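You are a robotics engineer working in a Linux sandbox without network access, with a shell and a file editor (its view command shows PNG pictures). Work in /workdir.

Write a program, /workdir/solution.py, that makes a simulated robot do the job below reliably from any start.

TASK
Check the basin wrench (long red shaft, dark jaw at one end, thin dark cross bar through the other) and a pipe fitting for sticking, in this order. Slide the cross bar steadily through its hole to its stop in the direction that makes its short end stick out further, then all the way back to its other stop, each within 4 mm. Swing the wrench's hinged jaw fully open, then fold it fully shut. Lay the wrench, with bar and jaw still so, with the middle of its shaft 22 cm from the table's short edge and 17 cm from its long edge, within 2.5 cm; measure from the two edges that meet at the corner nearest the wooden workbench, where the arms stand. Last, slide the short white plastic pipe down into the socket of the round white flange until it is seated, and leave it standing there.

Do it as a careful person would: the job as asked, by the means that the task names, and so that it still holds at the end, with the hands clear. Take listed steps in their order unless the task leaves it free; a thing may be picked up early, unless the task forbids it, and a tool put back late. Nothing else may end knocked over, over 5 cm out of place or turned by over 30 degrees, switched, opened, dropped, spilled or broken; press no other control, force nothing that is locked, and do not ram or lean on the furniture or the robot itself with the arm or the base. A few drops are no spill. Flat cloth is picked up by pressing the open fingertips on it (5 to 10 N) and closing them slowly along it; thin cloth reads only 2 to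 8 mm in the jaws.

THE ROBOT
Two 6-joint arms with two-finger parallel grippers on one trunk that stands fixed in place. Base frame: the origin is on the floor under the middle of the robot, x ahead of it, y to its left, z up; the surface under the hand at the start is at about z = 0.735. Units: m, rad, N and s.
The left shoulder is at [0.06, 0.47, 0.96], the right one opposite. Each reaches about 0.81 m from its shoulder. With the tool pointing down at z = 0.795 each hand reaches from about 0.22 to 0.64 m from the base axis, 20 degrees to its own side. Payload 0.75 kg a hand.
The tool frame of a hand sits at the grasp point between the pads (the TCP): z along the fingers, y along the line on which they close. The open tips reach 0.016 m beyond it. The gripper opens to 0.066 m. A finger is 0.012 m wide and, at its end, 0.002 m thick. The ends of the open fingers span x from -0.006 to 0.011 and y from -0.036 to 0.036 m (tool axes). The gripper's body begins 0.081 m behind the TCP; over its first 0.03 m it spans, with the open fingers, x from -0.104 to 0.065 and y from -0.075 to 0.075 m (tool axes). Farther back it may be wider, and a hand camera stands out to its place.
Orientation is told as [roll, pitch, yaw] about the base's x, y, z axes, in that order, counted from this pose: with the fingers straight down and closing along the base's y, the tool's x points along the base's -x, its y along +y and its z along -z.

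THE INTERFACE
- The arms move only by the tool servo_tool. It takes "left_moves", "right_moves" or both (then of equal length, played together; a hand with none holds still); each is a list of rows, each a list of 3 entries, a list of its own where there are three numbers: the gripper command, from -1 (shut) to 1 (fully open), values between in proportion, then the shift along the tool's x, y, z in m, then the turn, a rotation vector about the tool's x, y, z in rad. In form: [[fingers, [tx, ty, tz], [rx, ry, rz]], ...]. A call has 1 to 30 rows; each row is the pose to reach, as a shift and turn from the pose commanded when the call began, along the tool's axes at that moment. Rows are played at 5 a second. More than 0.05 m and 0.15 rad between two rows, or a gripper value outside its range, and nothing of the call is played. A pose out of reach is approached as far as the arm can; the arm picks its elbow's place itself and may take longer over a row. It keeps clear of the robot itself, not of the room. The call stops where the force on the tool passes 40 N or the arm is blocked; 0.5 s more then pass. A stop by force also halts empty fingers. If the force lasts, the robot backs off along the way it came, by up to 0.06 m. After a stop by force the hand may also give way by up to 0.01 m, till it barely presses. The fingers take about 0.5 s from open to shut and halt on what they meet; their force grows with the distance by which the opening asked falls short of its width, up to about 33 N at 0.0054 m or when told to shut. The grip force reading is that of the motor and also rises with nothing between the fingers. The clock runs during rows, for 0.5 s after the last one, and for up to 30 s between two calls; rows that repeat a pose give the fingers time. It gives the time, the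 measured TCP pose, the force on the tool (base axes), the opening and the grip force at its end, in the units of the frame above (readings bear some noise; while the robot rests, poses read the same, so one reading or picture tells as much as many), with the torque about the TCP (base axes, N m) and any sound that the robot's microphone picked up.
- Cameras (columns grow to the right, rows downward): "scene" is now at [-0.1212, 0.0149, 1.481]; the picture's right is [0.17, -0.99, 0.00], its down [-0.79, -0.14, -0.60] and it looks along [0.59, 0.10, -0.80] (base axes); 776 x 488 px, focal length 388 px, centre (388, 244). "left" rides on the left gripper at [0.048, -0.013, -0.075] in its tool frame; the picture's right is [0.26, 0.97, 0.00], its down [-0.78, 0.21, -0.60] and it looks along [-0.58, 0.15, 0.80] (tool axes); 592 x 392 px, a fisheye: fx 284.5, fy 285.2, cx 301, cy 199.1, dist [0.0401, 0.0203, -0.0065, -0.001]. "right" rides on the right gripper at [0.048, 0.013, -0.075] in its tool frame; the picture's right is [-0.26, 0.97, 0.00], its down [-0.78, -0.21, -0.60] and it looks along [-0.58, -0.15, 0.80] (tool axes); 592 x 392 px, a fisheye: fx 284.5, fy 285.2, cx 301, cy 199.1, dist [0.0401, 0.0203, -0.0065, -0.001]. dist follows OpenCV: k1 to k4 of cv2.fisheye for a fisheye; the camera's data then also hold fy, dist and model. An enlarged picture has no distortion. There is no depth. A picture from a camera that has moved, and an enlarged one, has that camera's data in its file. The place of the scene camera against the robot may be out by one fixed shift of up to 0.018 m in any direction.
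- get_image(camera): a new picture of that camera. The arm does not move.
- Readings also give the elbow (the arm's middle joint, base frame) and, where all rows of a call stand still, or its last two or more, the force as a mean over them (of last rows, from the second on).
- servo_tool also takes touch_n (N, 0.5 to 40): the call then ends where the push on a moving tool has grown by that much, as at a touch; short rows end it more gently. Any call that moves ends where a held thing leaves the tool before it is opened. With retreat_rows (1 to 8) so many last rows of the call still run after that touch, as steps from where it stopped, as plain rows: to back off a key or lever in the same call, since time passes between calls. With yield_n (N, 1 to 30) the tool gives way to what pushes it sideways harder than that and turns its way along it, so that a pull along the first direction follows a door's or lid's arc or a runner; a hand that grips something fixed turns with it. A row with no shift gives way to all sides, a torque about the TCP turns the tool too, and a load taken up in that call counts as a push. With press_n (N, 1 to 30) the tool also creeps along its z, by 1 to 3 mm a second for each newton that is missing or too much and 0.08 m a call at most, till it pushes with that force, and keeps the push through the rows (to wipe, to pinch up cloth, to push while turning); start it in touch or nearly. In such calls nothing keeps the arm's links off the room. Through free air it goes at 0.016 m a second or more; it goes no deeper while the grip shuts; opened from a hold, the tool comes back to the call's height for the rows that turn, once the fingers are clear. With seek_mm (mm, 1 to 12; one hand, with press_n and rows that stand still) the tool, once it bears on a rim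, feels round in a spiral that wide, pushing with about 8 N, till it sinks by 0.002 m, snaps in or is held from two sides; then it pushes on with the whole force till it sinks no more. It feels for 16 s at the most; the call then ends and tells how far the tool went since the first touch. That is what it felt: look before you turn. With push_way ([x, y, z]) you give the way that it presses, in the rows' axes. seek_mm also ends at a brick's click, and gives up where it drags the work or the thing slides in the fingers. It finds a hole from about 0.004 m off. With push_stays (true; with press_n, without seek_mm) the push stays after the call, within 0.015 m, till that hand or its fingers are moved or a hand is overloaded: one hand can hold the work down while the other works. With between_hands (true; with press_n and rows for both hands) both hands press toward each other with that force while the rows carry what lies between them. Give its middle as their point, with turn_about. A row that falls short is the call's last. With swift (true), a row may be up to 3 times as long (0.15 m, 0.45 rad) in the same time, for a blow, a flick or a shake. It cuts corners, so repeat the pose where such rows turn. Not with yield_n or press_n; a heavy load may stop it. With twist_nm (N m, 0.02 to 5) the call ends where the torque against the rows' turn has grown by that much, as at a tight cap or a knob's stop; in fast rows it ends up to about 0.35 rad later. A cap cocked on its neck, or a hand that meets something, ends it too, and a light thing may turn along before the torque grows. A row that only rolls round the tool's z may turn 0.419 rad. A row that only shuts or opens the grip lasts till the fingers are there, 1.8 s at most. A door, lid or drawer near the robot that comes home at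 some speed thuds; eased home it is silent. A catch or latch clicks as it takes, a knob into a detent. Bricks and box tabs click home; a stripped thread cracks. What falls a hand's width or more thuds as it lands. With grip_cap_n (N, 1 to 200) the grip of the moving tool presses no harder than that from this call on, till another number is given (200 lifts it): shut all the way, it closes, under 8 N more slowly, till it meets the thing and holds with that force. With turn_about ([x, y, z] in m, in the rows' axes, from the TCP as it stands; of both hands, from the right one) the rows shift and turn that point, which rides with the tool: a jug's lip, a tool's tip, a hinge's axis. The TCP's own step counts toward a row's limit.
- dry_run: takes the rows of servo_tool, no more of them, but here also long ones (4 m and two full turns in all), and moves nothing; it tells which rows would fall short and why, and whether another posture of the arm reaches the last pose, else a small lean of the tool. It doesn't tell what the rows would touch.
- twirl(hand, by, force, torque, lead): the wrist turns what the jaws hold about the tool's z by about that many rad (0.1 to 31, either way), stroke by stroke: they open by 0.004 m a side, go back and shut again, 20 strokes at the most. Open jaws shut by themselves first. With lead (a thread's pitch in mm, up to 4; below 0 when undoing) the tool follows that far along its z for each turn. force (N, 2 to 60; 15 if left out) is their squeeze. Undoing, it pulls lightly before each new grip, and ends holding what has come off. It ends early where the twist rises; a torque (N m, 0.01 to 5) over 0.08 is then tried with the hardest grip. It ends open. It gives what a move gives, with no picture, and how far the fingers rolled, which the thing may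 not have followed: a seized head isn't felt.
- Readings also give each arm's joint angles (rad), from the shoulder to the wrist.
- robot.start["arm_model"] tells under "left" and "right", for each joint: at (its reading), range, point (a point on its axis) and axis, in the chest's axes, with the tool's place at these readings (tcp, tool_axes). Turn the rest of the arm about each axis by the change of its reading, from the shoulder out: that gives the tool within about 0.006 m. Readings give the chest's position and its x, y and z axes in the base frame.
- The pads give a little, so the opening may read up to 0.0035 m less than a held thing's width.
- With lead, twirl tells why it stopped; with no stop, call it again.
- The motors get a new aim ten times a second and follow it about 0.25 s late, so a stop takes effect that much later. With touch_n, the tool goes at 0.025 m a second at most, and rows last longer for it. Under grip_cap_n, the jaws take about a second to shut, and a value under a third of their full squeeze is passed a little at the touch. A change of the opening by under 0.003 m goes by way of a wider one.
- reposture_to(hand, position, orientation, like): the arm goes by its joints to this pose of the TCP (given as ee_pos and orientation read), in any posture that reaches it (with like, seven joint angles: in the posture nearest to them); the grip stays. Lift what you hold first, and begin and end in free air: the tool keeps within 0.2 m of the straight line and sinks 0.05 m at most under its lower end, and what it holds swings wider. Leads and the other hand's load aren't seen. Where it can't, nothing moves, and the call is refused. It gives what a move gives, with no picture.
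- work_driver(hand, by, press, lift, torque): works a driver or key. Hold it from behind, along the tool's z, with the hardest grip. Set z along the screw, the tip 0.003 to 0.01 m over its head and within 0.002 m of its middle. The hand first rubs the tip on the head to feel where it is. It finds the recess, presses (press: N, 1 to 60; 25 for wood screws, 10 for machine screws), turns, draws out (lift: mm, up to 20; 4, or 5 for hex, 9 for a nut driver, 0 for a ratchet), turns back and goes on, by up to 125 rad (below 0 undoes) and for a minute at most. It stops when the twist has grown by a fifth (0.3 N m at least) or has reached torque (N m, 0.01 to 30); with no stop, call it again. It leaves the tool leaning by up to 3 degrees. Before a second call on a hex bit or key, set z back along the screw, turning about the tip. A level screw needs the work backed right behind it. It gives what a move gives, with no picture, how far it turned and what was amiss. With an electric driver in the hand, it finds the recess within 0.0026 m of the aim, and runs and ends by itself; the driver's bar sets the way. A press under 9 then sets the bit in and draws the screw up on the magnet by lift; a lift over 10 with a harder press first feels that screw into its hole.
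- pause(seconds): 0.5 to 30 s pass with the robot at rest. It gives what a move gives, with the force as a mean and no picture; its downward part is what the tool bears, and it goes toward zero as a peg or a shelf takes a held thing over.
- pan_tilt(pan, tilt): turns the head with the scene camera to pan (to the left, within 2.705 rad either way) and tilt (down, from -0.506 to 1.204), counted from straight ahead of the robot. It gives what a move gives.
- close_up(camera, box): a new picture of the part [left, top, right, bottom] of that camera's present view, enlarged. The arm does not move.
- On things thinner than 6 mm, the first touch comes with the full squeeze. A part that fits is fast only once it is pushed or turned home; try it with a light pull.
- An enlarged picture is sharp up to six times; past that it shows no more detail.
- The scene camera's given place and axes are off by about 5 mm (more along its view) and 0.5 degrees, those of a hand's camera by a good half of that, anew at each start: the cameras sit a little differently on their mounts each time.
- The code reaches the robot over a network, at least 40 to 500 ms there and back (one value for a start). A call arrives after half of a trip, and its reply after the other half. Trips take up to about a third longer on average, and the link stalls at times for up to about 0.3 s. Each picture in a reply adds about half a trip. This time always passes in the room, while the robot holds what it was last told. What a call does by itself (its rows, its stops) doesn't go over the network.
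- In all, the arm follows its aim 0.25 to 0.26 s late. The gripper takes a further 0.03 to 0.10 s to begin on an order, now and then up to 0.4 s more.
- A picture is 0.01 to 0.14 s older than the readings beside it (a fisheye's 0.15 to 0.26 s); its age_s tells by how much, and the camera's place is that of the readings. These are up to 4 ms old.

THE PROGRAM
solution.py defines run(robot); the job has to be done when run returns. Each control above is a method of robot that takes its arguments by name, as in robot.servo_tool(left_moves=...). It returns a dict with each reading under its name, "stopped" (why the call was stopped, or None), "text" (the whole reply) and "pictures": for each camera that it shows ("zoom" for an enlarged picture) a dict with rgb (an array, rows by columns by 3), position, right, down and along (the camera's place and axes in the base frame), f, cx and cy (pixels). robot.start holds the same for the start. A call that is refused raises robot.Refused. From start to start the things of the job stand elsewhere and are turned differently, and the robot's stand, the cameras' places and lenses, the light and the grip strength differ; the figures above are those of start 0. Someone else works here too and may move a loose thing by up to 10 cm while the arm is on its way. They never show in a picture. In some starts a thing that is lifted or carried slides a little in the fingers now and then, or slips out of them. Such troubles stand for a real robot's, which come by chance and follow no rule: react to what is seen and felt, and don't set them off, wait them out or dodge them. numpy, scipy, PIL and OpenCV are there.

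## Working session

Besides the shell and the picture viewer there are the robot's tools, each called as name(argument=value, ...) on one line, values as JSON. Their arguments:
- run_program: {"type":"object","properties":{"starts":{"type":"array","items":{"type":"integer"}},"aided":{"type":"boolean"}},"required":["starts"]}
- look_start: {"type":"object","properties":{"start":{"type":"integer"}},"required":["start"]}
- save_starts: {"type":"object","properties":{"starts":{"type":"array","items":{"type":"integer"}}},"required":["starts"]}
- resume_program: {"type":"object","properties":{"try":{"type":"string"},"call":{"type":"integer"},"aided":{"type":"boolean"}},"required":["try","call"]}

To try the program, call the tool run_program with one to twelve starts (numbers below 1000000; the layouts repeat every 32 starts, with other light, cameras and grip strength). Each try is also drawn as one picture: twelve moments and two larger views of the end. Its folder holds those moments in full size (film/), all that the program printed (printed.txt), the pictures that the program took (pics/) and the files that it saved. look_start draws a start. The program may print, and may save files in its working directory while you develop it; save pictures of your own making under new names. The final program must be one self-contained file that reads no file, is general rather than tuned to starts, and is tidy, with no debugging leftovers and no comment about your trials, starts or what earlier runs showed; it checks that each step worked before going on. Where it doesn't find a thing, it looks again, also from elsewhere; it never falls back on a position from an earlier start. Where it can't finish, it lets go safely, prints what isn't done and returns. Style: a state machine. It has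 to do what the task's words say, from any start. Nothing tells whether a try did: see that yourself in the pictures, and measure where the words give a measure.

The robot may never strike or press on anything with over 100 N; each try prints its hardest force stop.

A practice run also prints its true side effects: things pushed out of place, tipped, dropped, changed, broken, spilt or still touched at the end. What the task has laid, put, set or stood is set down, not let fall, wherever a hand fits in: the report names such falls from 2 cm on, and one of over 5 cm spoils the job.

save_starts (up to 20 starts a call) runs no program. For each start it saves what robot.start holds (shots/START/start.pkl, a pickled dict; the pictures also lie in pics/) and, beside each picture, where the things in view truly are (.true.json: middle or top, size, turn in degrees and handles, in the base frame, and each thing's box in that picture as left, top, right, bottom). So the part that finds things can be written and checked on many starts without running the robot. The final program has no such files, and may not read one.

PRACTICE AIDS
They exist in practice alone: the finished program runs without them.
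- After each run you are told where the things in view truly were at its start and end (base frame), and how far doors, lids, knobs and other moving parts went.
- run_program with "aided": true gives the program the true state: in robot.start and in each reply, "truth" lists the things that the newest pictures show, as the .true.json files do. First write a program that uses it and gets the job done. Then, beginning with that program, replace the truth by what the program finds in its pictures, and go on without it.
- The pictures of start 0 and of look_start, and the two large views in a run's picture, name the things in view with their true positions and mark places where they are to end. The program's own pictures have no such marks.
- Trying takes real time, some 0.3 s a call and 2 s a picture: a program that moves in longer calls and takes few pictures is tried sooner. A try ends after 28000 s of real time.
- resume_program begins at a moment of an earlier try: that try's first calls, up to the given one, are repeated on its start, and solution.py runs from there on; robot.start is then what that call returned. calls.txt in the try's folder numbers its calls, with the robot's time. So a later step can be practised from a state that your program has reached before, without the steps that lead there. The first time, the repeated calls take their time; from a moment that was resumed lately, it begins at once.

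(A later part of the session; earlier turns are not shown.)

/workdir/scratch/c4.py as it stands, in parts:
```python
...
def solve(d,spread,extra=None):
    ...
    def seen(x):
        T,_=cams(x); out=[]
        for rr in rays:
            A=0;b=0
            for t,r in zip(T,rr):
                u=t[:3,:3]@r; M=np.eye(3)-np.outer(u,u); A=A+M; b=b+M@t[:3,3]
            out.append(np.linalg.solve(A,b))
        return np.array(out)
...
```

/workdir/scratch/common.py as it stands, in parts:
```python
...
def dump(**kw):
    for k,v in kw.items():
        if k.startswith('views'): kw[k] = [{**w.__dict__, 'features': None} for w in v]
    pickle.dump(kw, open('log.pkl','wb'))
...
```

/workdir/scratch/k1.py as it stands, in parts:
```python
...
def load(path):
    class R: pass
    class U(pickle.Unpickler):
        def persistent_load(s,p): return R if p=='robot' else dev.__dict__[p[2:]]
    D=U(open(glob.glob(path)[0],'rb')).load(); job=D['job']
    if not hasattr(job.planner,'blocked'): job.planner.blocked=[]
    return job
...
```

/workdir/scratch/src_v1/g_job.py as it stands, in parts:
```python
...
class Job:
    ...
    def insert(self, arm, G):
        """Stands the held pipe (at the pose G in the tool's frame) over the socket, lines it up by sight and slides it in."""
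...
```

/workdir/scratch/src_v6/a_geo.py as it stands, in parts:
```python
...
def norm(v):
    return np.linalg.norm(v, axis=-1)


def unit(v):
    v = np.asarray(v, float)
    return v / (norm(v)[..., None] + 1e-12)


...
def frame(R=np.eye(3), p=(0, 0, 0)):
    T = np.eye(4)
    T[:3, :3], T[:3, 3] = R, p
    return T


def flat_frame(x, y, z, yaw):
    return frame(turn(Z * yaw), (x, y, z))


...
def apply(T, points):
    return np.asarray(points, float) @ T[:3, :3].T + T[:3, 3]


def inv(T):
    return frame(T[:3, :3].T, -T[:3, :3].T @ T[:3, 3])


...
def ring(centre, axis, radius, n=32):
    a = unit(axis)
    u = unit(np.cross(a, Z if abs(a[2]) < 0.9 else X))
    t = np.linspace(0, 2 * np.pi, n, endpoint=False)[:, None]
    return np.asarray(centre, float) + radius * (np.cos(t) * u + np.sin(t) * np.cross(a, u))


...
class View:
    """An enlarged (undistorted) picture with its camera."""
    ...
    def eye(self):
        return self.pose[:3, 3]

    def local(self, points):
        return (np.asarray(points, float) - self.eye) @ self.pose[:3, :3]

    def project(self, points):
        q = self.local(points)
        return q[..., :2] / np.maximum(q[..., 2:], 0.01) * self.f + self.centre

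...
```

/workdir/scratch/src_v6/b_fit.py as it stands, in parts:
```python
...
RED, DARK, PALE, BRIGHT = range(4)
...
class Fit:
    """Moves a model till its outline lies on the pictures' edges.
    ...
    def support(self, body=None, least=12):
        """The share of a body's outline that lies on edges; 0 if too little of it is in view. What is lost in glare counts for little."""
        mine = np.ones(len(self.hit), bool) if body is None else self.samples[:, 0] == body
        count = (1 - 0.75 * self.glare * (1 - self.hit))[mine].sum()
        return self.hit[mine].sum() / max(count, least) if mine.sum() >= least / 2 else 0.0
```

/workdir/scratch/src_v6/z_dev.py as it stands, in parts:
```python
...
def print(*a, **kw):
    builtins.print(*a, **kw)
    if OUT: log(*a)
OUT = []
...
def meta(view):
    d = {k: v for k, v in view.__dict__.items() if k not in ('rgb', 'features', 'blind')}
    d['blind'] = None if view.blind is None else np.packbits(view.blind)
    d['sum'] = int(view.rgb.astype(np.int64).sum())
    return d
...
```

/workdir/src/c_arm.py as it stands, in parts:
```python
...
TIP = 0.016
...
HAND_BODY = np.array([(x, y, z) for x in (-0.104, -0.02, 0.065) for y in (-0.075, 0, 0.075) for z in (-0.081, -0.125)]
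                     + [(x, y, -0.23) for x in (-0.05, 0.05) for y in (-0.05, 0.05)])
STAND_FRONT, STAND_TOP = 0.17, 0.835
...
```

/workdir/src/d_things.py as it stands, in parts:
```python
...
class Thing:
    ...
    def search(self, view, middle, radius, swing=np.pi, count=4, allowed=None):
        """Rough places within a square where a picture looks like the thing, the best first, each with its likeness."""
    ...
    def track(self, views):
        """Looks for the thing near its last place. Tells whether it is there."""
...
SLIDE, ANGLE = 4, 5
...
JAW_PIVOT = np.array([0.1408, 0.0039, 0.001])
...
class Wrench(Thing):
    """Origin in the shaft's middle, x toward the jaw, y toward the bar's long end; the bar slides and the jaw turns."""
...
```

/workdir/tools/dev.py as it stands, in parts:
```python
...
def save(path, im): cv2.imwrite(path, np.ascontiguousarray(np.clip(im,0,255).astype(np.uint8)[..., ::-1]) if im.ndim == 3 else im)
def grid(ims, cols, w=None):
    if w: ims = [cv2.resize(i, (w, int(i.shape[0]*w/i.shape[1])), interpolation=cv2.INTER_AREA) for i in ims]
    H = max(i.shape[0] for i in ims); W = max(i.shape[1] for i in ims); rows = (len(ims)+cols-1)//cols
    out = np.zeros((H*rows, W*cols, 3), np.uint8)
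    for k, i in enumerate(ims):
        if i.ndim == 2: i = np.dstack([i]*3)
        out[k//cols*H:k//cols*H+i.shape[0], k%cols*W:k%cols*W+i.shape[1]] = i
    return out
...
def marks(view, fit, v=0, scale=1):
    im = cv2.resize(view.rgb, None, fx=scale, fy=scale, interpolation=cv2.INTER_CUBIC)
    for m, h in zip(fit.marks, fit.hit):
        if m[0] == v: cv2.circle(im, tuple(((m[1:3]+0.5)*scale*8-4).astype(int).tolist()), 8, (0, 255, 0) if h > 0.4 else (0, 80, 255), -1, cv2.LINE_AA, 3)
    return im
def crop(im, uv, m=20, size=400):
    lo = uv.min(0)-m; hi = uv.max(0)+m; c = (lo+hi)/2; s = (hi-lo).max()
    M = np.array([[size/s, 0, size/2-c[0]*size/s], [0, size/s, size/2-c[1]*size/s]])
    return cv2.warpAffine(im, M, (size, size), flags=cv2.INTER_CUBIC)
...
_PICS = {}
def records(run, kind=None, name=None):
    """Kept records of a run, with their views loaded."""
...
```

```bash
cd /workdir; cat > scratch/r1.py <<'EOF'
import sys; sys.path.insert(0,'tools')
from dev import *
import re
D=pickle.load(open('runs/047_start5/dry.pkl','rb'))
Ts=[]
for o,lean,roll,yaw,z,poses,t in D:
    m=re.search(r'\(row (\d+): ([^;]*); short by ([\d.]+)',t)
    r=int(m[1]); T=poses[r-1].copy(); T[0,3]+=float(m[3]); Ts.append((lean,roll,yaw,z,T))
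def pts(p):
    return np.vstack([np.linspace((sx*p[0],sy*p[1],TIP),(sx*p[2],sy*p[3],-0.081),12) for sx in (-1,1) for sy in (-1,1)]+[HAND_BODY])
def room(T,P):
    p=apply(T,P); return np.maximum(p[:,0]-STAND_FRONT,p[:,2]-STAND_TOP).min()
for p in ([0.012,0.038,0.03,0.075],[0.012,0.04,0.03,0.078],[0.01,0.04,0.035,0.078]):
    P=pts(p); r=np.array([room(t[-1],P) for t in Ts]); print(p,(r*1000).round().astype(int))
EOF
python3 scratch/r1.py; grep -v "parts\|track" runs/046_start133/out.txt | cut -c1-200 | tail -62
```

```text
[0.012, 0.038, 0.03, 0.075] [  5   1   2  -4   2   1   4   5   2  -4   2   1   5   1   2   5 -11   0   1   3   1  -5   2   3   1   3   1   5 -11   0   5  -1   1 -24   1  -1   5   4   0 -24   2  -1   5   0   1   7  -1   1 -16
   2   0   3   7   1  -3   1   1   1   4   3   5   1   2  -4   2   1   4   5   2  -4   2   1   5   1   2]
[0.012, 0.04, 0.03, 0.078] [  2   1   0  -4   1  -1   4   5   2  -4   1  -1   2   1   0   2 -11  -2   0   1  -1  -5   2   3   0   1  -1   2 -11  -2   2  -4  -1 -24  -1  -2   5   4   0 -24   0  -2   2  -3  -1   4  -1  -1 -16
   0  -1   3   7   1  -2   1  -1  -2   1   1   2   1   0  -4   1  -1   4   5   2  -4   1  -1   2   1   0]
[0.01, 0.04, 0.035, 0.078] [  2   1   0  -7   1   0   4   2   2  -7   1   0   2   1   0   2 -11  -2  -3   0   0  -3   4   5  -3   0   0   2 -11  -2   2  -4  -1 -24  -3  -2   5   4   0 -24  -2  -2   2  -3  -1   4  -1  -1 -16
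  -1  -1   3   5   1  -5   1   0  -2   1   1   2   1   0  -7   1   0   4   2   2  -7   1   0   2   1   0]
   down [-0.2  0.7  0.4 -2.4  0.4 -1.2]
   held 0.0091 [-0.1  1.4  0.2  0.8 -1.2 -2.2] W 399,-125,745 y2 t0 | 0.0071 | 0.9 | P 252,-333,746 y-4 t0 | F 380,-293,751 y-90 t0
   press 4.8
   stroke [ 0.9  2.4 -1.8 11.3 -3.5  1.7] 0.009 W 398,-131,746 y3 t3 | 0.03 | 0.8 | P 252,-333,746 y-4 t0 | F 380,-293,751 y-90 t0
== slide_bar_back W 398,-130,745 y3 t0 | 0.03 | 0.8 | P 252,-333,746 y-4 t0 | F 380,-293,751 y-90 t0
plan basin wrench 1 0.0 right [ 51.  26. 120.   0.  34. 132.]
   down [-0.4  0.3 -0.2  3.2 -1.4 -1. ]
   down [ 0.3  0.5  0.1 -2.1  3.2 -2.6]
   down [ 0.1 -0.5  0.1 -1.3  0.7 -0.2]
   held 0.0088 [-0.2 -0.8 -0.3 -1.3  0.7 -2.2] W 399,-130,745 y4 t0 | 0.0299 | 0.5 | P 252,-333,746 y-4 t0 | F 380,-293,751 y-90 t0
   press 4.2
   stroke [  2.1  -1.   -0.8   3.7  -8.6 -10.2] 0.0089 W 402,-124,746 y1 t3 | -0.0 | -0.0 | P 252,-333,746 y-4 t0 | F 380,-293,751 y-90 t0
== swing_jaw W 402,-124,746 y1 t3 | 0.0 | -0.0 | P 252,-333,746 y-4 t0 | F 380,-293,751 y-90 t0
plan basin wrench 2 1.67 right [ 39.  62.  48. -15.  72. 134.]
   down [ 1.1  1.5  0.6  6.  -2.7 -0.1]
   down [-0.8 -0.2 -1.4  1.2 -0.4  0.1]
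   down [ 0.8  1.3 -0.5  1.2 -0.5 -1.8]
   held 0.028 [ 0.7  1.3 -0.5 -2.7  1.7  1.7] W 402,-124,746 y1 t3 | 0.0 | 0.2 | P 252,-333,746 y-4 t0 | F 380,-293,751 y-90 t0
   stroke 0.0267 W 405,-125,747 y3 t9 | 0.0 | 60.0 | P 252,-333,746 y-4 t0 | F 380,-293,751 y-90 t0
   open True 62.0 W 405,-125,747 y3 t9 | 0.0 | 60.0 | P 252,-333,746 y-4 t0 | F 380,-293,751 y-90 t0
   stroke 0.0281 W 402,-125,746 y2 t2 | 0.0 | -0.0 | P 252,-333,746 y-4 t0 | F 380,-293,751 y-90 t0
== lay_wrench W 402,-125,746 y2 t2 | 0.0001 | -0.0 | P 252,-333,746 y-4 t0 | F 380,-293,751 y-90 t0
berth 2.63 [ 4. -4.] 71.0
plan white pipe 0 0.87 right [ 33.  22. 133.   3.  42.  36.]
   down [0.  0.1 0.1 2.3 2.  7.1]
   down [-0.3  0.1 -0.4 -2.8  4.   5.9]
   down [ 0.2 -0.1  0.  -1.1 -2.9 -5.1]
   held 0.0201 [-0.4 -0.7 -0.4 -1.1 -2.8 -5.1] W 402,-125,746 y2 t2 | 0.0001 | -0.0 | P 251,-333,746 y-4 t1 | F 380,-293,751 y-90 t0
   lifted 0.046 [-0.  -0.7 -0.3 -1.9 -1.6  1.2] W 402,-125,746 y2 t2 | 0.0001 | -0.0 | P 252,-333,763 y-3 t1 | F 380,-293,751 y-90 t0
   carried [-2.  -0.1 -3.3 -6.3  5.2 -2.1] 0.0201 W 402,-125,746 y2 t2 | 0.0001 | -0.0 | P 430,-193,788 y-4 t1 | F 380,-293,751 y-90 t0
   set [ 1.3  1.1  0.3  2.5 -2.  -1.4] W 402,-125,746 y2 t2 | 0.0001 | -0.0 | P 433,-192,746 y-4 t1 | F 380,-293,751 y-90 t0
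plan basin wrench 0 6.39 right [44. 44. 83.  0. 53. 43.]
   down [ 1.   0.7 -0.7 -1.  -0.7  1.1]
   down [ 1.3  1.5  1.7  2.2 -3.5  1.5]
   down [ 0.2  0.3 -0.3  2.5 -3.2  2. ]
   held 0.0164 [-0.   0.3 -0.5  4.5 -0.1  2. ] W 402,-125,746 y2 t2 | 0.0 | 0.0 | P 434,-191,746 y-4 t0 | F 380,-293,751 y-90 t0
   lifted 0.046 [ 1.4  1.7  1.8  4.1 -7.7  1.3] W 404,-123,765 y2 t2 | 0.0 | 0.0 | P 434,-191,746 y-4 t0 | F 380,-293,751 y-90 t0
   carried [-0.5 -1.   0.6 -0.1  3.   3.1] 0.0164 W 329,-219,792 y71 t2 | 0.0 | 0.0 | P 434,-191,746 y-4 t0 | F 380,-293,751 y-90 t0
   set [ 1.8  2.8 -0.2  4.7 -4.3  2. ] W 331,-215,745 y70 t1 | 0.0 | 0.0 | P 434,-191,746 y-4 t0 | F 380,-293,751 y-90 t0
== check_wrench W 331,-215,745 y70 t0 | 0.0 | 0.0 | P 434,-191,746 y-4 t0 | F 380,-293,751 y-90 t0
off goal [ 6.2 -2.1]
== survey W 331,-215,745 y70 t0 | 0.0 | 0.0 | P 434,-191,746 y-4 t0 | F 380,-293,751 y-90 t0
== seat_pipe W 331,-215,745 y70 t0 | 0.0 | 0.0 | P 434,-191,746 y-4 t0 | F 380,-293,751 y-90 t0
plan white pipe 0 1.18 right [ 52.  35. 117. -85.  32. 133.]
   down [ 0.4  1.1  0.5  4.9 -5.  -0.8]
   down [-0.1  0.2  0.1  1.8 -4.9  1.7]
   down [ 1.3  0.3  0.1  2.5 -5.2  1.4]
   held 0.0199 [ 2.6  1.6  0.5  6.8  1.5 -4.8] W 331,-215,745 y70 t0 | 0.0 | 0.0 | P 435,-190,746 y-4 t2 | F 380,-293,751 y-90 t0
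== find_socket W 331,-215,745 y70 t0 | 0.0 | 0.0 | P 402,-295,843 y58 t90 | F 380,-293,751 y-90 t0
   pipe [-1.   0.1  0.8  7.4 -3.9] 0.93
   socket [ 0.3  0.4 -1.9] [0.97, 0.82]
   off [19.9 -4.1 21.6]  P 400,-296,842 y-173 t90 | F 380,-293,751 y-90 t0
== enter_socket W 331,-215,745 y70 t0 | 0.0 | 0.0 | P 400,-296,842 y-173 t90 | F 380,-293,751 y-90 t0
   weave [-1.8  1.1 -3.3]  P 392,-293,815 y171 t75 | F 380,-291,751 y-89 t0
== push_home W 331,-215,745 y70 t0 | 0.0 | 0.0 | P 392,-293,815 y171 t75 | F 380,-291,751 y-89 t0
   in [-0.8  1.6  0.3  2.6  3.7  3.1] W 331,-215,745 y70 t0 | 0.0 | 0.0 | P 378,-289,806 y153 t89 | F 378,-289,751 y-89 t0
   in [  1.1   1.7   1.4   2.9 -10.3   8.2] W 331,-215,745 y70 t0 | 0.0 | 0.0 | P 380,-289,796 y106 t90 | F 380,-289,751 y-89 t0
   socket [1.5 2.7 1.3] [1.0, 0.93]
== check_all W 331,-215,745 y70 t0 | 0.0 | 0.0 | P 380,-289,796 y-96 t90 | F 380,-289,751 y-89 t0
   stands [ 378.2 -280.2   -1.    10.7    9.2] [0.75, 0.86, 0.97]
off goal [ 6.3 -2.1]
The job is done.
```

```bash
cd /workdir; grep -v "track" runs/046_start156/out.txt | cut -c1-170 | sed -n '/== swing_jaw/,$p' | grep -v "down \["; for r in runs/04[456]_*; do echo -n "$(basename $r): "; grep "^== check_all" $r/out.txt | tail -1 | cut -d'|' -f2,3; done | paste - - - 
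```

```text
== swing_jaw W 431,443,745 y1 t0 | 0.0 | 0.2 | P 297,299,746 y-49 t0 | F 461,283,751 y-166 t0
plan basin wrench 2 0.17 left [ -0.  50.  71.  13.  59. -95.]
Trouble: the basin wrench is not where it was
== recover W 459,374,745 y3 t0 | 0.0 | 0.2 | P 297,299,746 y-49 t0 | F 461,283,751 y-166 t0
== survey W 459,374,745 y3 t0 | 0.0 | 0.2 | P 297,299,746 y-49 t0 | F 461,283,751 y-166 t0
   find basin wrench [(0.47, 0.74, [0.467, 0.381]), (0.11, 0.34, [0.449, 0.381]), (0.1, 0.34, [0.503, 0.383]), (0.1, 0.33, [0.487, 0.382]), (0.04, 0.29, [0.651, 0.201])]
   parts [0.62, 0.77, 0.96] [ 0.2  0.1  0.   1.2  0.3 14.3] slide 0.1 jaw 0.4
   parts [0.59, 0.81, 0.89] [ 0.1  0.1  0.   0.9  0.2 10.3] slide 0.1 jaw -1.1
== swing_jaw W 459,374,745 y3 t0 | 0.0 | 0.2 | P 297,299,746 y-49 t0 | F 461,283,751 y-166 t0
plan basin wrench 2 0.65 left [   2.   51.   72.   29.   50. -104.]
   parts [0.56, 0.0, 0.76] [ 0.1  0.2  0.   2.  10.   7.1] slide 4.8 jaw -1.2
   held 0.0279 [ 0.8 -1.4  0.6 -3.   1.3  8.1] W 459,373,745 y3 t0 | 0.0 | 0.0 | P 297,299,746 y-49 t0 | F 461,283,751 y-166 t0
   stroke 0.0264 W 459,368,747 y6 t9 | 0.0 | 60.0 | P 297,299,746 y-49 t0 | F 461,283,751 y-166 t0
   parts [0.38, 0.0, 0.61] [ 0.2  0.6  0.   5.1 10.  15. ] slide 0.1 jaw 55.8
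   open True 61.0 W 459,368,747 y6 t9 | 0.0 | 60.0 | P 297,299,746 y-49 t0 | F 461,283,751 y-166 t0
   stroke 0.028 W 457,370,746 y6 t2 | 0.0 | -0.0 | P 297,299,746 y-49 t0 | F 461,283,751 y-166 t0
   parts [0.6, 0.0, 0.7] [ 0.1  0.2  0.   2.1 10.   7. ] slide 4.8 jaw -2.5
== lay_wrench W 457,370,745 y6 t0 | 0.0 | -0.0 | P 297,299,746 y-49 t0 | F 461,283,751 y-166 t0
berth 1.72 [-8.  0.] 75.0
plan basin wrench 0 0.0 left [ 12.  35. 101.   0.  44.  20.]
   parts [0.68, 0.0, 0.9] [ 0.5  0.1  0.   1.1 10.  21.8] slide 4.8 jaw -2.1
   held 0.0167 [-1.3 -0.5 -0.7 -1.1  3.4  2. ] W 457,370,745 y6 t0 | 0.0 | 0.0 | P 297,299,746 y-49 t0 | F 461,283,751 y-166 t0
   lifted 0.046 [ 1.  -0.7 -0.9 -0.6 -0.5 -4.8] W 460,370,763 y6 t1 | 0.0 | -0.0 | P 297,299,746 y-49 t0 | F 461,283,751 y-166 t0
Trouble: the left arm was stopped: stopped in row 1 (left hand): the held thing left the tool; the commanded pose is now the measured one
== recover W 460,372,745 y6 t0 | 0.0007 | 0.0 | P 297,299,746 y-49 t0 | F 461,283,751 y-166 t0
== survey W 460,372,745 y6 t0 | 0.0007 | 0.0 | P 297,299,746 y-49 t0 | F 461,283,751 y-166 t0
   parts [0.55, 0.83, 0.93] [0.1 0.1 0.  0.9 0.2 9.9] slide 0.8 jaw -0.9
== lay_wrench W 460,372,745 y6 t0 | 0.0007 | 0.0 | P 297,299,746 y-49 t0 | F 461,283,751 y-166 t0
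berth 1.53 [-8.  0.] 75.0
plan basin wrench 0 0.0 left [  12.   34.  103.   -0.   42. -160.]
   parts [0.68, 0.81, 0.0] [  0.2   0.1   0.    1.3   0.4 100. ] slide 0.4 jaw -0.9
   held 0.0168 [ 0.6  0.3 -0.1  2.5  1.6 -0.9] W 460,372,745 y6 t0 | 0.0007 | 0.0 | P 297,299,746 y-49 t0 | F 461,283,751 y-166 t0
   lifted 0.046 [-0.6  0.1 -3.8  0.6  7.4  1.1] W 459,371,760 y6 t0 | 0.0007 | 0.0 | P 297,299,746 y-49 t0 | F 461,283,751 y-166 t0
   carried [-0.9 -0.9  0.7  2.3  2.1  2. ] 0.0168 W 412,340,792 y75 t1 | 0.0007 | 0.0 | P 297,299,746 y-49 t0 | F 461,283,751 y-166 t0
   set [ 0.4 -0.3  0.5 -0.  -0.1  3.2] W 413,341,745 y75 t0 | 0.0007 | 3.8 | P 297,299,746 y-49 t0 | F 461,283,751 y-166 t0
   parts [0.62, 0.91, 0.0] [  0.1   0.2   0.    1.4   0.4 100. ] slide 0.9 jaw -0.9
== check_wrench W 414,340,745 y75 t0 | 0.0007 | 3.7 | P 297,299,746 y-49 t0 | F 461,283,751 y-166 t0
   parts [0.58, 0.8, 0.84] [ 0.1  0.1  0.   1.   0.3 10.2] slide 0.3 jaw 5.3
off goal [-6.9 -1.9]
   parts [0.56, 0.0, 0.64] [ 0.1  0.3  0.   1.5 10.  12.2] slide 5.0 jaw -3.7
== survey W 414,340,745 y75 t0 | 0.0007 | 3.7 | P 297,299,746 y-49 t0 | F 461,283,751 y-166 t0
   parts [0.59, 0.85, 0.88] [ 0.1  0.1  0.   1.   0.3 10.2] slide 0.3 jaw 5.0
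== seat_pipe W 414,340,745 y75 t0 | 0.0007 | 3.7 | P 297,299,746 y-49 t0 | F 461,283,751 y-166 t0
plan white pipe 0 1.58 left [  41.   38.  103.  -11.   70. -177.]
   held 0.0203 [-0.4  0.1  0.5  0.7  0.9  3.6] W 414,340,745 y75 t0 | 0.0007 | 3.7 | P 297,299,746 y-49 t1 | F 461,283,751 y-166 t0
== find_socket W 414,340,745 y75 t0 | 0.0007 | 3.7 | P 481,286,844 y-118 t90 | F 461,283,751 y-166 t0
   pipe [ -2.   -0.1   0.2  19.  -11. ] 0.91
   socket [ 0.7  0.6 -0.6] [0.99, 0.89]
   off [21.   1.4 21.7]  P 481,283,842 y-110 t90 | F 461,283,751 y-166 t0
== enter_socket W 414,340,745 y75 t0 | 0.0007 | 3.7 | P 481,283,842 y-110 t90 | F 461,283,751 y-166 t0
   weave [-1.9 -1.1 -3.3]  P 473,284,815 y7 t75 | F 459,282,751 y-166 t0
== push_home W 414,340,745 y75 t0 | 0.0007 | 3.7 | P 473,284,815 y7 t75 | F 459,282,751 y-166 t0
   in [ 0.4 -1.2  0.9 -0.7  1.8 -3.1] W 414,340,745 y75 t0 | 0.0007 | 3.7 | P 459,280,807 y-37 t89 | F 458,280,751 y-165 t0
   in [  3.1  -2.    1.4  -7.  -12.3  -2. ] W 414,340,745 y75 t0 | 0.0007 | 3.7 | P 462,279,796 y-99 t90 | F 462,279,751 y-165 t0
   socket [ 2.9 -2.5  1.4] [0.94, 0.9]
== check_all W 414,340,745 y75 t0 | 0.0007 | 3.7 | P 463,279,796 y88 t90 | F 463,279,751 y-165 t0
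   stands [468.9 285.1  -1.2   3.1   7.3] [0.88, 0.94, 0.98]
   parts [0.6, 0.84, 0.87] [ 0.1  0.1  0.   1.   0.3 10.1] slide 0.4 jaw 5.2
off goal [-7.  -1.8]
The job is done.
044_start19:  0.0004 | 0.0 	044_start20:  0.0002 | 0.0 	044_start21:  0.0005 | -0.0 
044_start23:  0.0 | 0.0 	044_start26:  0.0002 | -0.0 	044_start27:  0.0002 | 0.0 
044_start29:  0.0001 | -0.0 	044_start30:  0.0004 | -0.0 	045_start64:  0.0004 | 0.1 
045_start65:  0.0 | 0.1 	045_start69:  0.0006 | -0.0 	045_start70:  0.0001 | -0.0 
045_start72:  0.0005 | 0.3 	045_start73:  0.0004 | 0.0 	045_start74:  0.0005 | -0.0 
045_start76:  0.0004 | -0.0 	045_start77:  0.0003 | 0.6 	045_start78:  0.0001 | -0.0 
045_start89:  0.0 | -0.0 	045_start92:  0.0012 | 1.7 	046_start101:  0.0002 | 2.3 
046_start124: 046_start133:  0.0 | 0.0 	046_start156:  0.0007 | 3.7 	046_start79:  0.0001 | 0.1 
046_start80:  0.0001 | 0.0 	046_start88:  0.0 | 0.1 	046_start92:  0.0002 | 2.2 
046_start95:  0.0002 | 0.0 		
```

```bash
cd /workdir; cat > scratch/r2.py <<'EOF'
import sys; sys.path.insert(0,'tools')
import dev
from dev import *
dev.OUT[:]=[open('/dev/null','w')]
rows=[]
for run in sorted(glob.glob('runs/04[456]_*')):
    for r in records(os.path.basename(run),'track','basin wrench'):
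        if len(r['views'])!=1 or 'wrench jaw' not in r['truth']: continue
        v=r['views'][0]; w=Wrench(); w.x=r['x'].copy(); F=[]
        ref=w.refined
        def refined(views,fit): f=ref(views,fit); F.append(f); return f
        w.refined=refined
        if not w.track([v]): continue
        f=F[-1]
        rows.append((r['run'],v.path,v.joints is None,f.support(2),f.doubt[5],np.degrees(f.x[5]),r['truth']['wrench jaw']['now'],f.support(1),f.doubt[4],f.x[4],r['truth']['wrench cross bar']['now'],w.seen[SLIDE],f.support(0),r['x'],v.local(apply(w.poses(w.x)[2],[0,-0.02,0]))))
    dev._PICS.clear()
pickle.dump(rows,open('scratch/r2.pkl','wb'))
EOF
time python3 scratch/r2.py
```

```text
real	7m41.816s
user	7m35.516s
sys	0m10.333s
```

View /workdir/runs/046_start156/film.png

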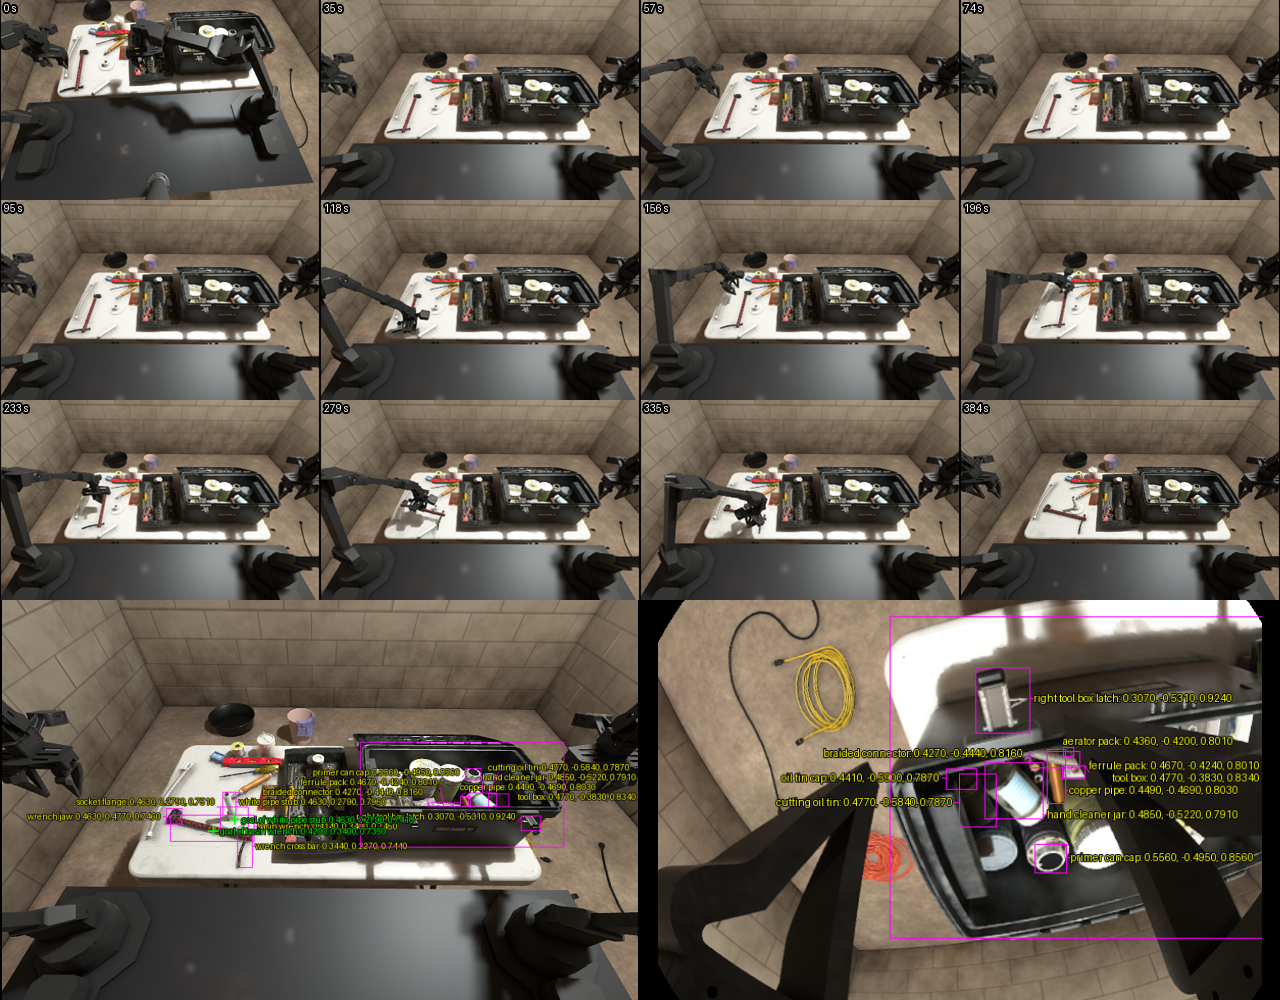

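```bash
cd /workdir; cat > scratch/r3.py <<'EOF'
import pickle, numpy as np
R=pickle.load(open('scratch/r2.pkl','rb'))
for scene in (True,False):
    S=[r for r in R if r[2]==scene and r[3]>0.5 and r[4]<0.02 and r[6]<20]
    e=np.array([r[5]-r[6] for r in S]); print('scene' if scene else 'hand',len(S),'mean %.2f sd %.2f'%(e.mean(),e.std()),np.percentile(e,[0,1,5,25,50,75,95,99,100]).round(1))
    for r in sorted(S,key=lambda r:-abs(r[5]-r[6]))[:12]: print('   ',r[1].replace('/workdir/runs/',''),'sup %.2f doubt %.3f est %.1f true %.1f shaft %.2f'%(r[3],r[4],r[5],r[6],r[12]),r[14].round(2))
    S=[r for r in R if r[2]==scene and r[11]]
    e=np.array([r[9]-r[10] for r in S])*1000; print('  bar',len(S),'mean %.2f sd %.2f'%(e.mean(),e.std()),np.percentile(e,[0,1,5,25,50,75,95,99,100]).round(1))
    for r in sorted(S,key=lambda r:-abs(r[9]-r[10]))[:6]: print('   ',r[1].replace('/workdir/runs/',''),'sup %.2f doubt %.4f est %.1f true %.1f'%(r[7],r[8],r[9]*1000,r[10]*1000))
EOF
python3 scratch/r3.py
```

```text
scene 244 mean 0.23 sd 2.22 [-6.  -5.7 -2.8 -0.5  0.2  0.7  2.1  9.6  9.6]
    044_start27/pics/070_zoom.png sup 0.69 doubt 0.011 est 9.8 true 0.2 shaft 0.62 [-0.19  0.02  1.  ]
    044_start27/pics/036_zoom.png sup 0.70 doubt 0.011 est 9.8 true 0.2 shaft 0.62 [-0.19  0.02  1.  ]
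    044_start27/pics/039_zoom.png sup 0.72 doubt 0.011 est 9.8 true 0.2 shaft 0.62 [-0.19  0.02  1.  ]
    044_start27/pics/011_zoom.png sup 0.72 doubt 0.011 est 9.8 true 0.2 shaft 0.62 [-0.19  0.02  1.  ]
    044_start27/pics/064_zoom.png sup 0.72 doubt 0.011 est 9.8 true 0.2 shaft 0.62 [-0.19  0.02  1.  ]
    044_start27/pics/180_zoom.png sup 0.66 doubt 0.010 est 8.5 true 0.0 shaft 0.68 [-0.16  0.04  0.98]
    044_start27/pics/172_zoom.png sup 0.65 doubt 0.010 est 8.3 true 0.0 shaft 0.68 [-0.16  0.04  0.98]
    044_start27/pics/217_zoom.png sup 0.65 doubt 0.010 est 8.2 true 0.0 shaft 0.67 [-0.16  0.04  0.98]
    046_start88/pics/179_zoom.png sup 0.79 doubt 0.007 est -5.9 true 0.1 shaft 0.69 [-0.19  0.12  0.92]
    046_start88/pics/216_zoom.png sup 0.79 doubt 0.007 est -5.9 true 0.1 shaft 0.68 [-0.19  0.12  0.92]
    045_start92/pics/317_zoom.png sup 0.55 doubt 0.013 est -4.0 true 1.7 shaft 0.50 [-0.46  0.06  0.97]
    045_start92/pics/277_zoom.png sup 0.54 doubt 0.013 est -4.0 true 1.7 shaft 0.49 [-0.46  0.06  0.97]
  bar 236 mean 0.07 sd 0.63 [-4.  -0.5 -0.4 -0.1 -0.   0.2  0.5  3.5  3.9]
    045_start64/pics/174_zoom.png sup 0.78 doubt 0.0004 est -3.6 true 0.4
    045_start92/pics/159_zoom.png sup 0.61 doubt 0.0003 est 10.1 true 6.2
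    045_start92/pics/011_zoom.png sup 0.55 doubt 0.0003 est 11.7 true 8.0
    045_start92/pics/091_zoom.png sup 0.57 doubt 0.0003 est 11.0 true 7.4
    045_start92/pics/115_zoom.png sup 0.55 doubt 0.0004 est 9.8 true 6.5
    046_start88/pics/216_zoom.png sup 0.50 doubt 0.0005 est 2.5 true 0.0
hand 96 mean -0.95 sd 1.95 [-9.3 -7.5 -4.  -1.5 -1.2 -0.2  2.7  4.   5.3]
    046_start95/pics/145_zoom.png sup 0.66 doubt 0.012 est -9.3 true 0.0 shaft 0.65 [-0.06  0.09  0.2 ]
    046_start156/pics/161_zoom.png sup 0.64 doubt 0.012 est -3.7 true 3.7 shaft 0.56 [ 0.01 -0.05  0.19]
    044_start26/pics/129_zoom.png sup 0.69 doubt 0.008 est -5.4 true 0.0 shaft 0.43 [-0.03 -0.06  0.13]
    046_start92/pics/047_zoom.png sup 0.77 doubt 0.019 est 5.5 true 0.2 shaft 0.49 [0.25 0.02 0.2 ]
    046_start101/pics/228_zoom.png sup 0.56 doubt 0.009 est -5.2 true -0.0 shaft 0.51 [-0.01 -0.06  0.13]
    045_start78/pics/149_zoom.png sup 0.56 doubt 0.010 est -4.3 true 0.0 shaft 0.39 [ 0.04 -0.13  0.1 ]
    044_start21/pics/090_zoom.png sup 0.93 doubt 0.017 est -3.9 true -0.0 shaft 0.70 [-0.25  0.01  0.19]
    046_start79/pics/168_zoom.png sup 0.75 doubt 0.014 est 4.0 true 0.1 shaft 0.49 [-0.05  0.09  0.2 ]
    046_start101/pics/121_zoom.png sup 0.91 doubt 0.015 est -3.4 true 0.0 shaft 0.62 [-0.25  0.01  0.2 ]
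    045_start64/pics/166_zoom.png sup 0.78 doubt 0.013 est 3.4 true 0.1 shaft 0.64 [-0.05  0.08  0.19]
    044_start27/pics/170_zoom.png sup 0.76 doubt 0.013 est 3.1 true 0.0 shaft 0.58 [-0.05  0.08  0.19]
    046_start88/pics/169_zoom.png sup 0.73 doubt 0.014 est 3.0 true 0.1 shaft 0.36 [-0.05  0.09  0.2 ]
  bar 159 mean 0.20 sd 0.45 [-2.4 -1.7 -0.3  0.   0.2  0.5  0.8  1.   1.4]
    046_start79/pics/168_zoom.png sup 0.81 doubt 0.0003 est -2.3 true 0.1
    045_start74/pics/154_zoom.png sup 0.57 doubt 0.0004 est -1.6 true 0.1
    045_start74/pics/152_zoom.png sup 0.54 doubt 0.0004 est -1.6 true 0.1
    045_start76/pics/144_zoom.png sup 0.84 doubt 0.0003 est 1.8 true 0.4
    046_start101/pics/270_zoom.png sup 0.68 doubt 0.0003 est 1.1 true 0.1
    045_start78/pics/171_zoom.png sup 0.85 doubt 0.0004 est 1.1 true 0.1
```

```bash
cd /workdir; cat > scratch/r4.py <<'EOF'
import sys; sys.path.insert(0,'tools')
import dev
from dev import *
dev.OUT[:]=[open('/dev/null','w')]
ims=[]
for run,pic in [('046_start95',145),('046_start156',161),('044_start26',129),('046_start101',228),('046_start79',168),('044_start27',180),('046_start88',179),('045_start92',317)]:
    for r in records(run,'track','basin wrench'):
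        if len(r['views'])!=1 or '%03d_zoom'%pic not in r['views'][0].path: continue
        v=r['views'][0]; w=Wrench(); w.x=r['x'].copy(); F=[]
        ref=w.refined
        def refined(views,fit): f=ref(views,fit); F.append(f); return f
        w.refined=refined
        w.track([v]); f=F[-1]
        uv=v.project(apply(w.poses(f.x)[2],[[-0.04,0.025,0],[0.03,0.025,0],[0.03,-0.05,0],[-0.04,-0.05,0]]))
        ims.append(crop(marks(v,f,0,3),uv*3,5,400)); break
save('scratch/r4.png',grid(ims,4))
EOF
python3 scratch/r4.py
```

```text
(no output)
```

View /workdir/scratch/r4.png

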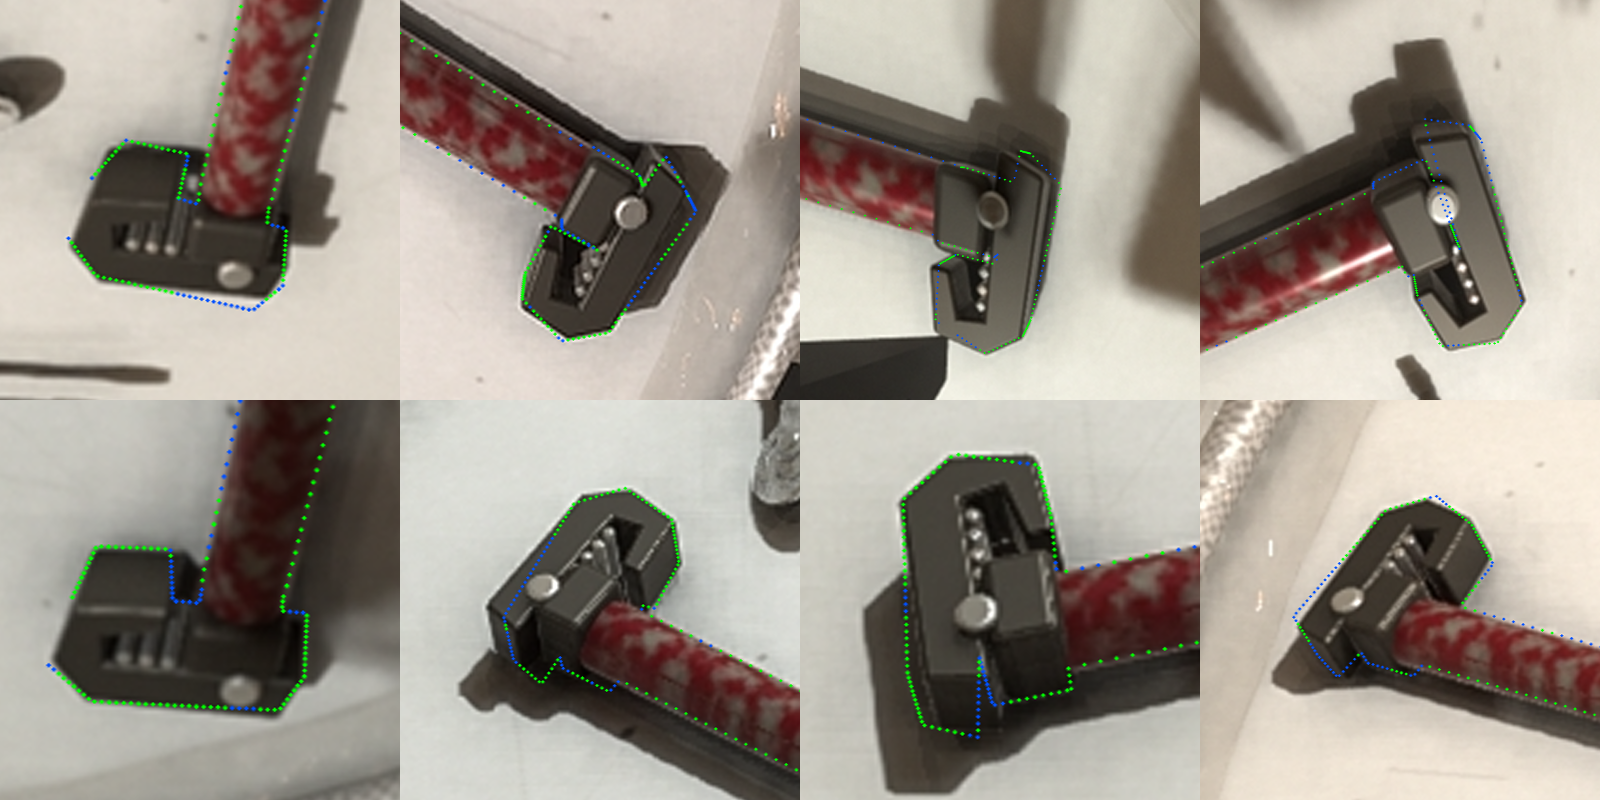

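```bash
cd /workdir; cat > scratch/r5.py <<'EOF'
import sys; sys.path.insert(0,'tools')
import dev
from dev import *
cv2.setNumThreads(1)
dev.OUT[:]=[open('/dev/null','w')]
R=pickle.load(open('scratch/r2.pkl','rb'))
want={r[1]:r for r in R if r[3]>0.5 and r[4]<0.02}
out=[]; half=int(sys.argv[1])
for run in sorted(glob.glob('runs/04[456]_*'))[half::2]:
    last=None
    for r in records(os.path.basename(run),'track','basin wrench'):
        if len(r['views'])!=1 or r['views'][0].path not in want: continue
        v=r['views'][0]
        key=(r['truth']['basin wrench']['centre'],r['truth']['wrench jaw']['now'])
        if v.joints is None:
            if key==last: continue
            last=key
        w=Wrench(); w.x=r['x'].copy(); F=[]
        ref=w.refined
        def refined(views,fit): f=ref(views,fit); F.append(f); return f
        w.refined=refined
        if not w.track([v]): continue
        m=meta(v); m['path']=v.path
        out.append((m,F[-1].x,r['truth']['wrench jaw']['now']))
    dev._PICS.clear()
pickle.dump(out,open('scratch/r5_%d.pkl'%half,'wb'))
EOF
python3 scratch/r5.py 0 & python3 scratch/r5.py 1; wait
cat > scratch/r6.py <<'EOF'
import sys; sys.path.insert(0,'tools')
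import dev
from dev import *
def cases():
    for h in (0,1):
        for m,x,t in pickle.load(open('scratch/r5_%d.pkl'%h,'rb')):
            v=View.__new__(View); v.__dict__.update(m); v.features=None; v.rgb=cv2.imread(m['path'])[...,::-1].copy()
            if m['blind'] is not None: v.blind=np.unpackbits(m['blind'])[:v.rgb[...,0].size].reshape(v.rgb.shape[:2])>0
            yield v,x,t
w=Wrench()
def local(v,x,zs=0):
    bodies=[w.bodies[0],[],w.bodies[2]]
    fits=[Fit([v],bodies,w.poses,np.r_[apply(flat_frame(*x[:4]),X*a),x[3:5],x[5]+da],(0.004,0.004,zs,0.01,0,0.1),(0.002,0.001,0.0005)) for a in (0,-0.002,0.002,-0.004,0.004) for da in (-a*30,a*30)[:1+(a!=0)]]
    return max(fits,key=lambda f:f.support(2))
if __name__=='__main__':
    rows=[]
    for v,x,t in cases():
        f=local(v,x); rows.append((v.joints is None,np.degrees(x[5])-t,np.degrees(f.x[5])-t,f.support(2),t,v.path,f.doubt[5]))
    for scene in (True,False):
        S=[r for r in rows if r[0]==scene and r[4]<20]
        for k in (1,2):
            e=np.array([r[k] for r in S]); print(scene,len(e),'mean %.2f sd %.2f'%(e.mean(),e.std()),np.percentile(e,[0,1,5,25,50,75,95,99,100]).round(1))
        for r in sorted(S,key=lambda r:-abs(r[2]))[:8]: print('    ',r[5][14:],'%.1f %.1f sup %.2f doubt %.3f'%(r[1],r[2],r[3],r[6]))
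    print([(round(r[1],1),round(r[2],1),round(r[3],2)) for r in rows if r[4]>20])
EOF
time python3 scratch/r6.py
```

```text
True 72 mean 0.16 sd 2.14 [-5.7 -5.5 -2.1 -0.6  0.2  0.7  2.1  8.7  9.6]
True 72 mean -0.85 sd 1.43 [-6.3 -6.1 -3.7 -1.4 -0.4  0.   0.5  0.8  0.9]
     046_start79/pics/170_zoom.png -0.4 -6.3 sup 0.78 doubt 0.008
     046_start88/pics/171_zoom.png 5.2 -6.0 sup 0.77 doubt 0.008
     045_start77/pics/187_zoom.png 1.0 -5.2 sup 0.82 doubt 0.009
     045_start77/pics/148_zoom.png 0.7 -5.2 sup 0.79 doubt 0.009
     046_start124/pics/120_zoom.png -1.6 -2.4 sup 0.94 doubt 0.012
     046_start156/pics/088_zoom.png -1.3 -2.2 sup 0.92 doubt 0.012
     046_start156/pics/132_zoom.png -0.9 -2.1 sup 0.94 doubt 0.012
     045_start92/pics/136_zoom.png -0.5 -2.1 sup 0.93 doubt 0.012
False 96 mean -0.95 sd 1.95 [-9.3 -7.5 -4.  -1.5 -1.2 -0.2  2.7  4.   5.3]
False 96 mean -0.93 sd 2.60 [-15.3  -5.8  -2.6  -1.5  -1.1  -0.6   0.4   7.9  14.1]
     046_start156/pics/161_zoom.png -7.4 -15.3 sup 0.66 doubt 0.014
     046_start92/pics/047_zoom.png 5.3 14.1 sup 0.82 doubt 0.050
     045_start92/pics/047_zoom.png 2.6 7.5 sup 0.78 doubt 0.046
     046_start88/pics/173_zoom.png 0.0 7.1 sup 0.62 doubt 0.014
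     044_start26/pics/129_zoom.png -5.4 -5.3 sup 0.69 doubt 0.008
     044_start21/pics/090_zoom.png -3.9 -4.5 sup 0.94 doubt 0.018
     046_start101/pics/121_zoom.png -3.4 -3.9 sup 0.94 doubt 0.018
     046_start101/pics/159_zoom.png -1.5 -2.9 sup 0.95 doubt 0.018
[(np.float64(-0.6), np.float64(-0.6), np.float64(0.61)), (np.float64(0.8), np.float64(3.7), np.float64(0.64)), (np.float64(0.2), np.float64(0.6), np.float64(0.64)), (np.float64(0.7), np.float64(0.2), np.float64(0.64)), (np.float64(2.5), np.float64(2.7), np.float64(0.63)), (np.float64(-0.8), np.float64(2.4), np.float64(0.6)), (np.float64(1.0), np.float64(0.9), np.float64(0.61)), (np.float64(1.9), np.float64(1.5), np.float64(0.62)), (np.float64(0.5), np.float64(0.5), np.float64(0.66)), (np.float64(-0.7), np.float64(-0.7), np.float64(0.69)), (np.float64(0.9), np.float64(3.1), np.float64(0.59)), (np.float64(0.6), np.float64(0.6), np.float64(0.57)), (np.float64(-0.0), np.float64(3.9), np.float64(0.62)), (np.float64(2.6), np.float64(2.7), np.float64(0.56)), (np.float64(0.5), np.float64(0.2), np.float64(0.72)), (np.float64(-0.2), np.float64(-0.2), np.float64(0.72)), (np.float64(2.7), np.float64(2.7), np.float64(0.54)), (np.float64(0.5), np.float64(-2.1), np.float64(0.72)), (np.float64(0.4), np.float64(0.5), np.float64(0.64)), (np.float64(1.5), np.float64(1.5), np.float64(0.66)), (np.float64(-0.4), np.float64(-1.0), np.float64(0.7)), (np.float64(-1.6), np.float64(-1.6), np.float64(0.64)), (np.float64(-0.9), np.float64(-1.0), np.float64(0.71)), (np.float64(0.8), np.float64(0.7), np.float64(0.61)), (np.float64(1.3), np.float64(5.0), np.float64(0.57)), (np.float64(1.8), np.float64(1.1), np.float64(0.61)), (np.float64(-4.2), np.float64(-4.2), np.float64(0.64)), (np.float64(-0.9), np.float64(-0.9), np.float64(0.71))]
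real	0m27.656s
user	0m26.972s
sys	0m0.860s
```

```bash
cd /workdir; cat > scratch/r7.py <<'EOF'
from r6 import *
rows=[]; ims=[]
for v,x,t in cases():
    if t>20: continue
    f=local(v,x)
    if f.support(2)<0.9 or abs(np.degrees(f.x[5])-t+1)>1.5: continue
    T=w.poses(f.x)[0]
    best=None
    for r in (0.0032,0.0036,0.004):
        g=Fit([v],[[(ring(JAW_PIVOT*[1,1,0]+Z*0.012,Z,r,24),BRIGHT,0.001,Z)]],lambda y:[T@frame(p=(y[0],y[1],0))],[0,0],[0.003,0.003],(0.003,0.0015,0.001))
        if best is None or g.support()>best[1].support(): best=r,g
    r,g=best
    c=JAW_PIVOT*[1,1,0]+Z*0.012+[*g.x,0]; d=unit(apply(inv(T),v.eye)-c)
    if g.support()>0.6: rows.append((c,d,r,g.support(),v.joints is None))
    if len(ims)<24 and len(rows)%4==0: ims.append(crop(marks(v,g,0,4),v.project(apply(T,c+np.array([[-.01,-.01,0],[.01,.01,0],[-.01,.01,0],[.01,-.01,0]])))*4,2,200))
A=sum(np.eye(3)-np.outer(d,d) for c,d,*_ in rows); b=sum((np.eye(3)-np.outer(d,d))@c for c,d,*_ in rows); p=np.linalg.solve(A,b)
print(len(rows),p,np.median([norm(np.cross(p-c,d)) for c,d,*_ in rows]),collections.Counter(r[2] for r in rows),np.median([r[3] for r in rows]))
save('scratch/r7.png',grid(ims,8))
EOF
python3 scratch/r7.py
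```

```text
40 [0.14126703 0.00304934 0.01315635] 0.00022797976285173047 Counter({0.004: 22, 0.0032: 10, 0.0036: 8}) 0.9683335781097412
```

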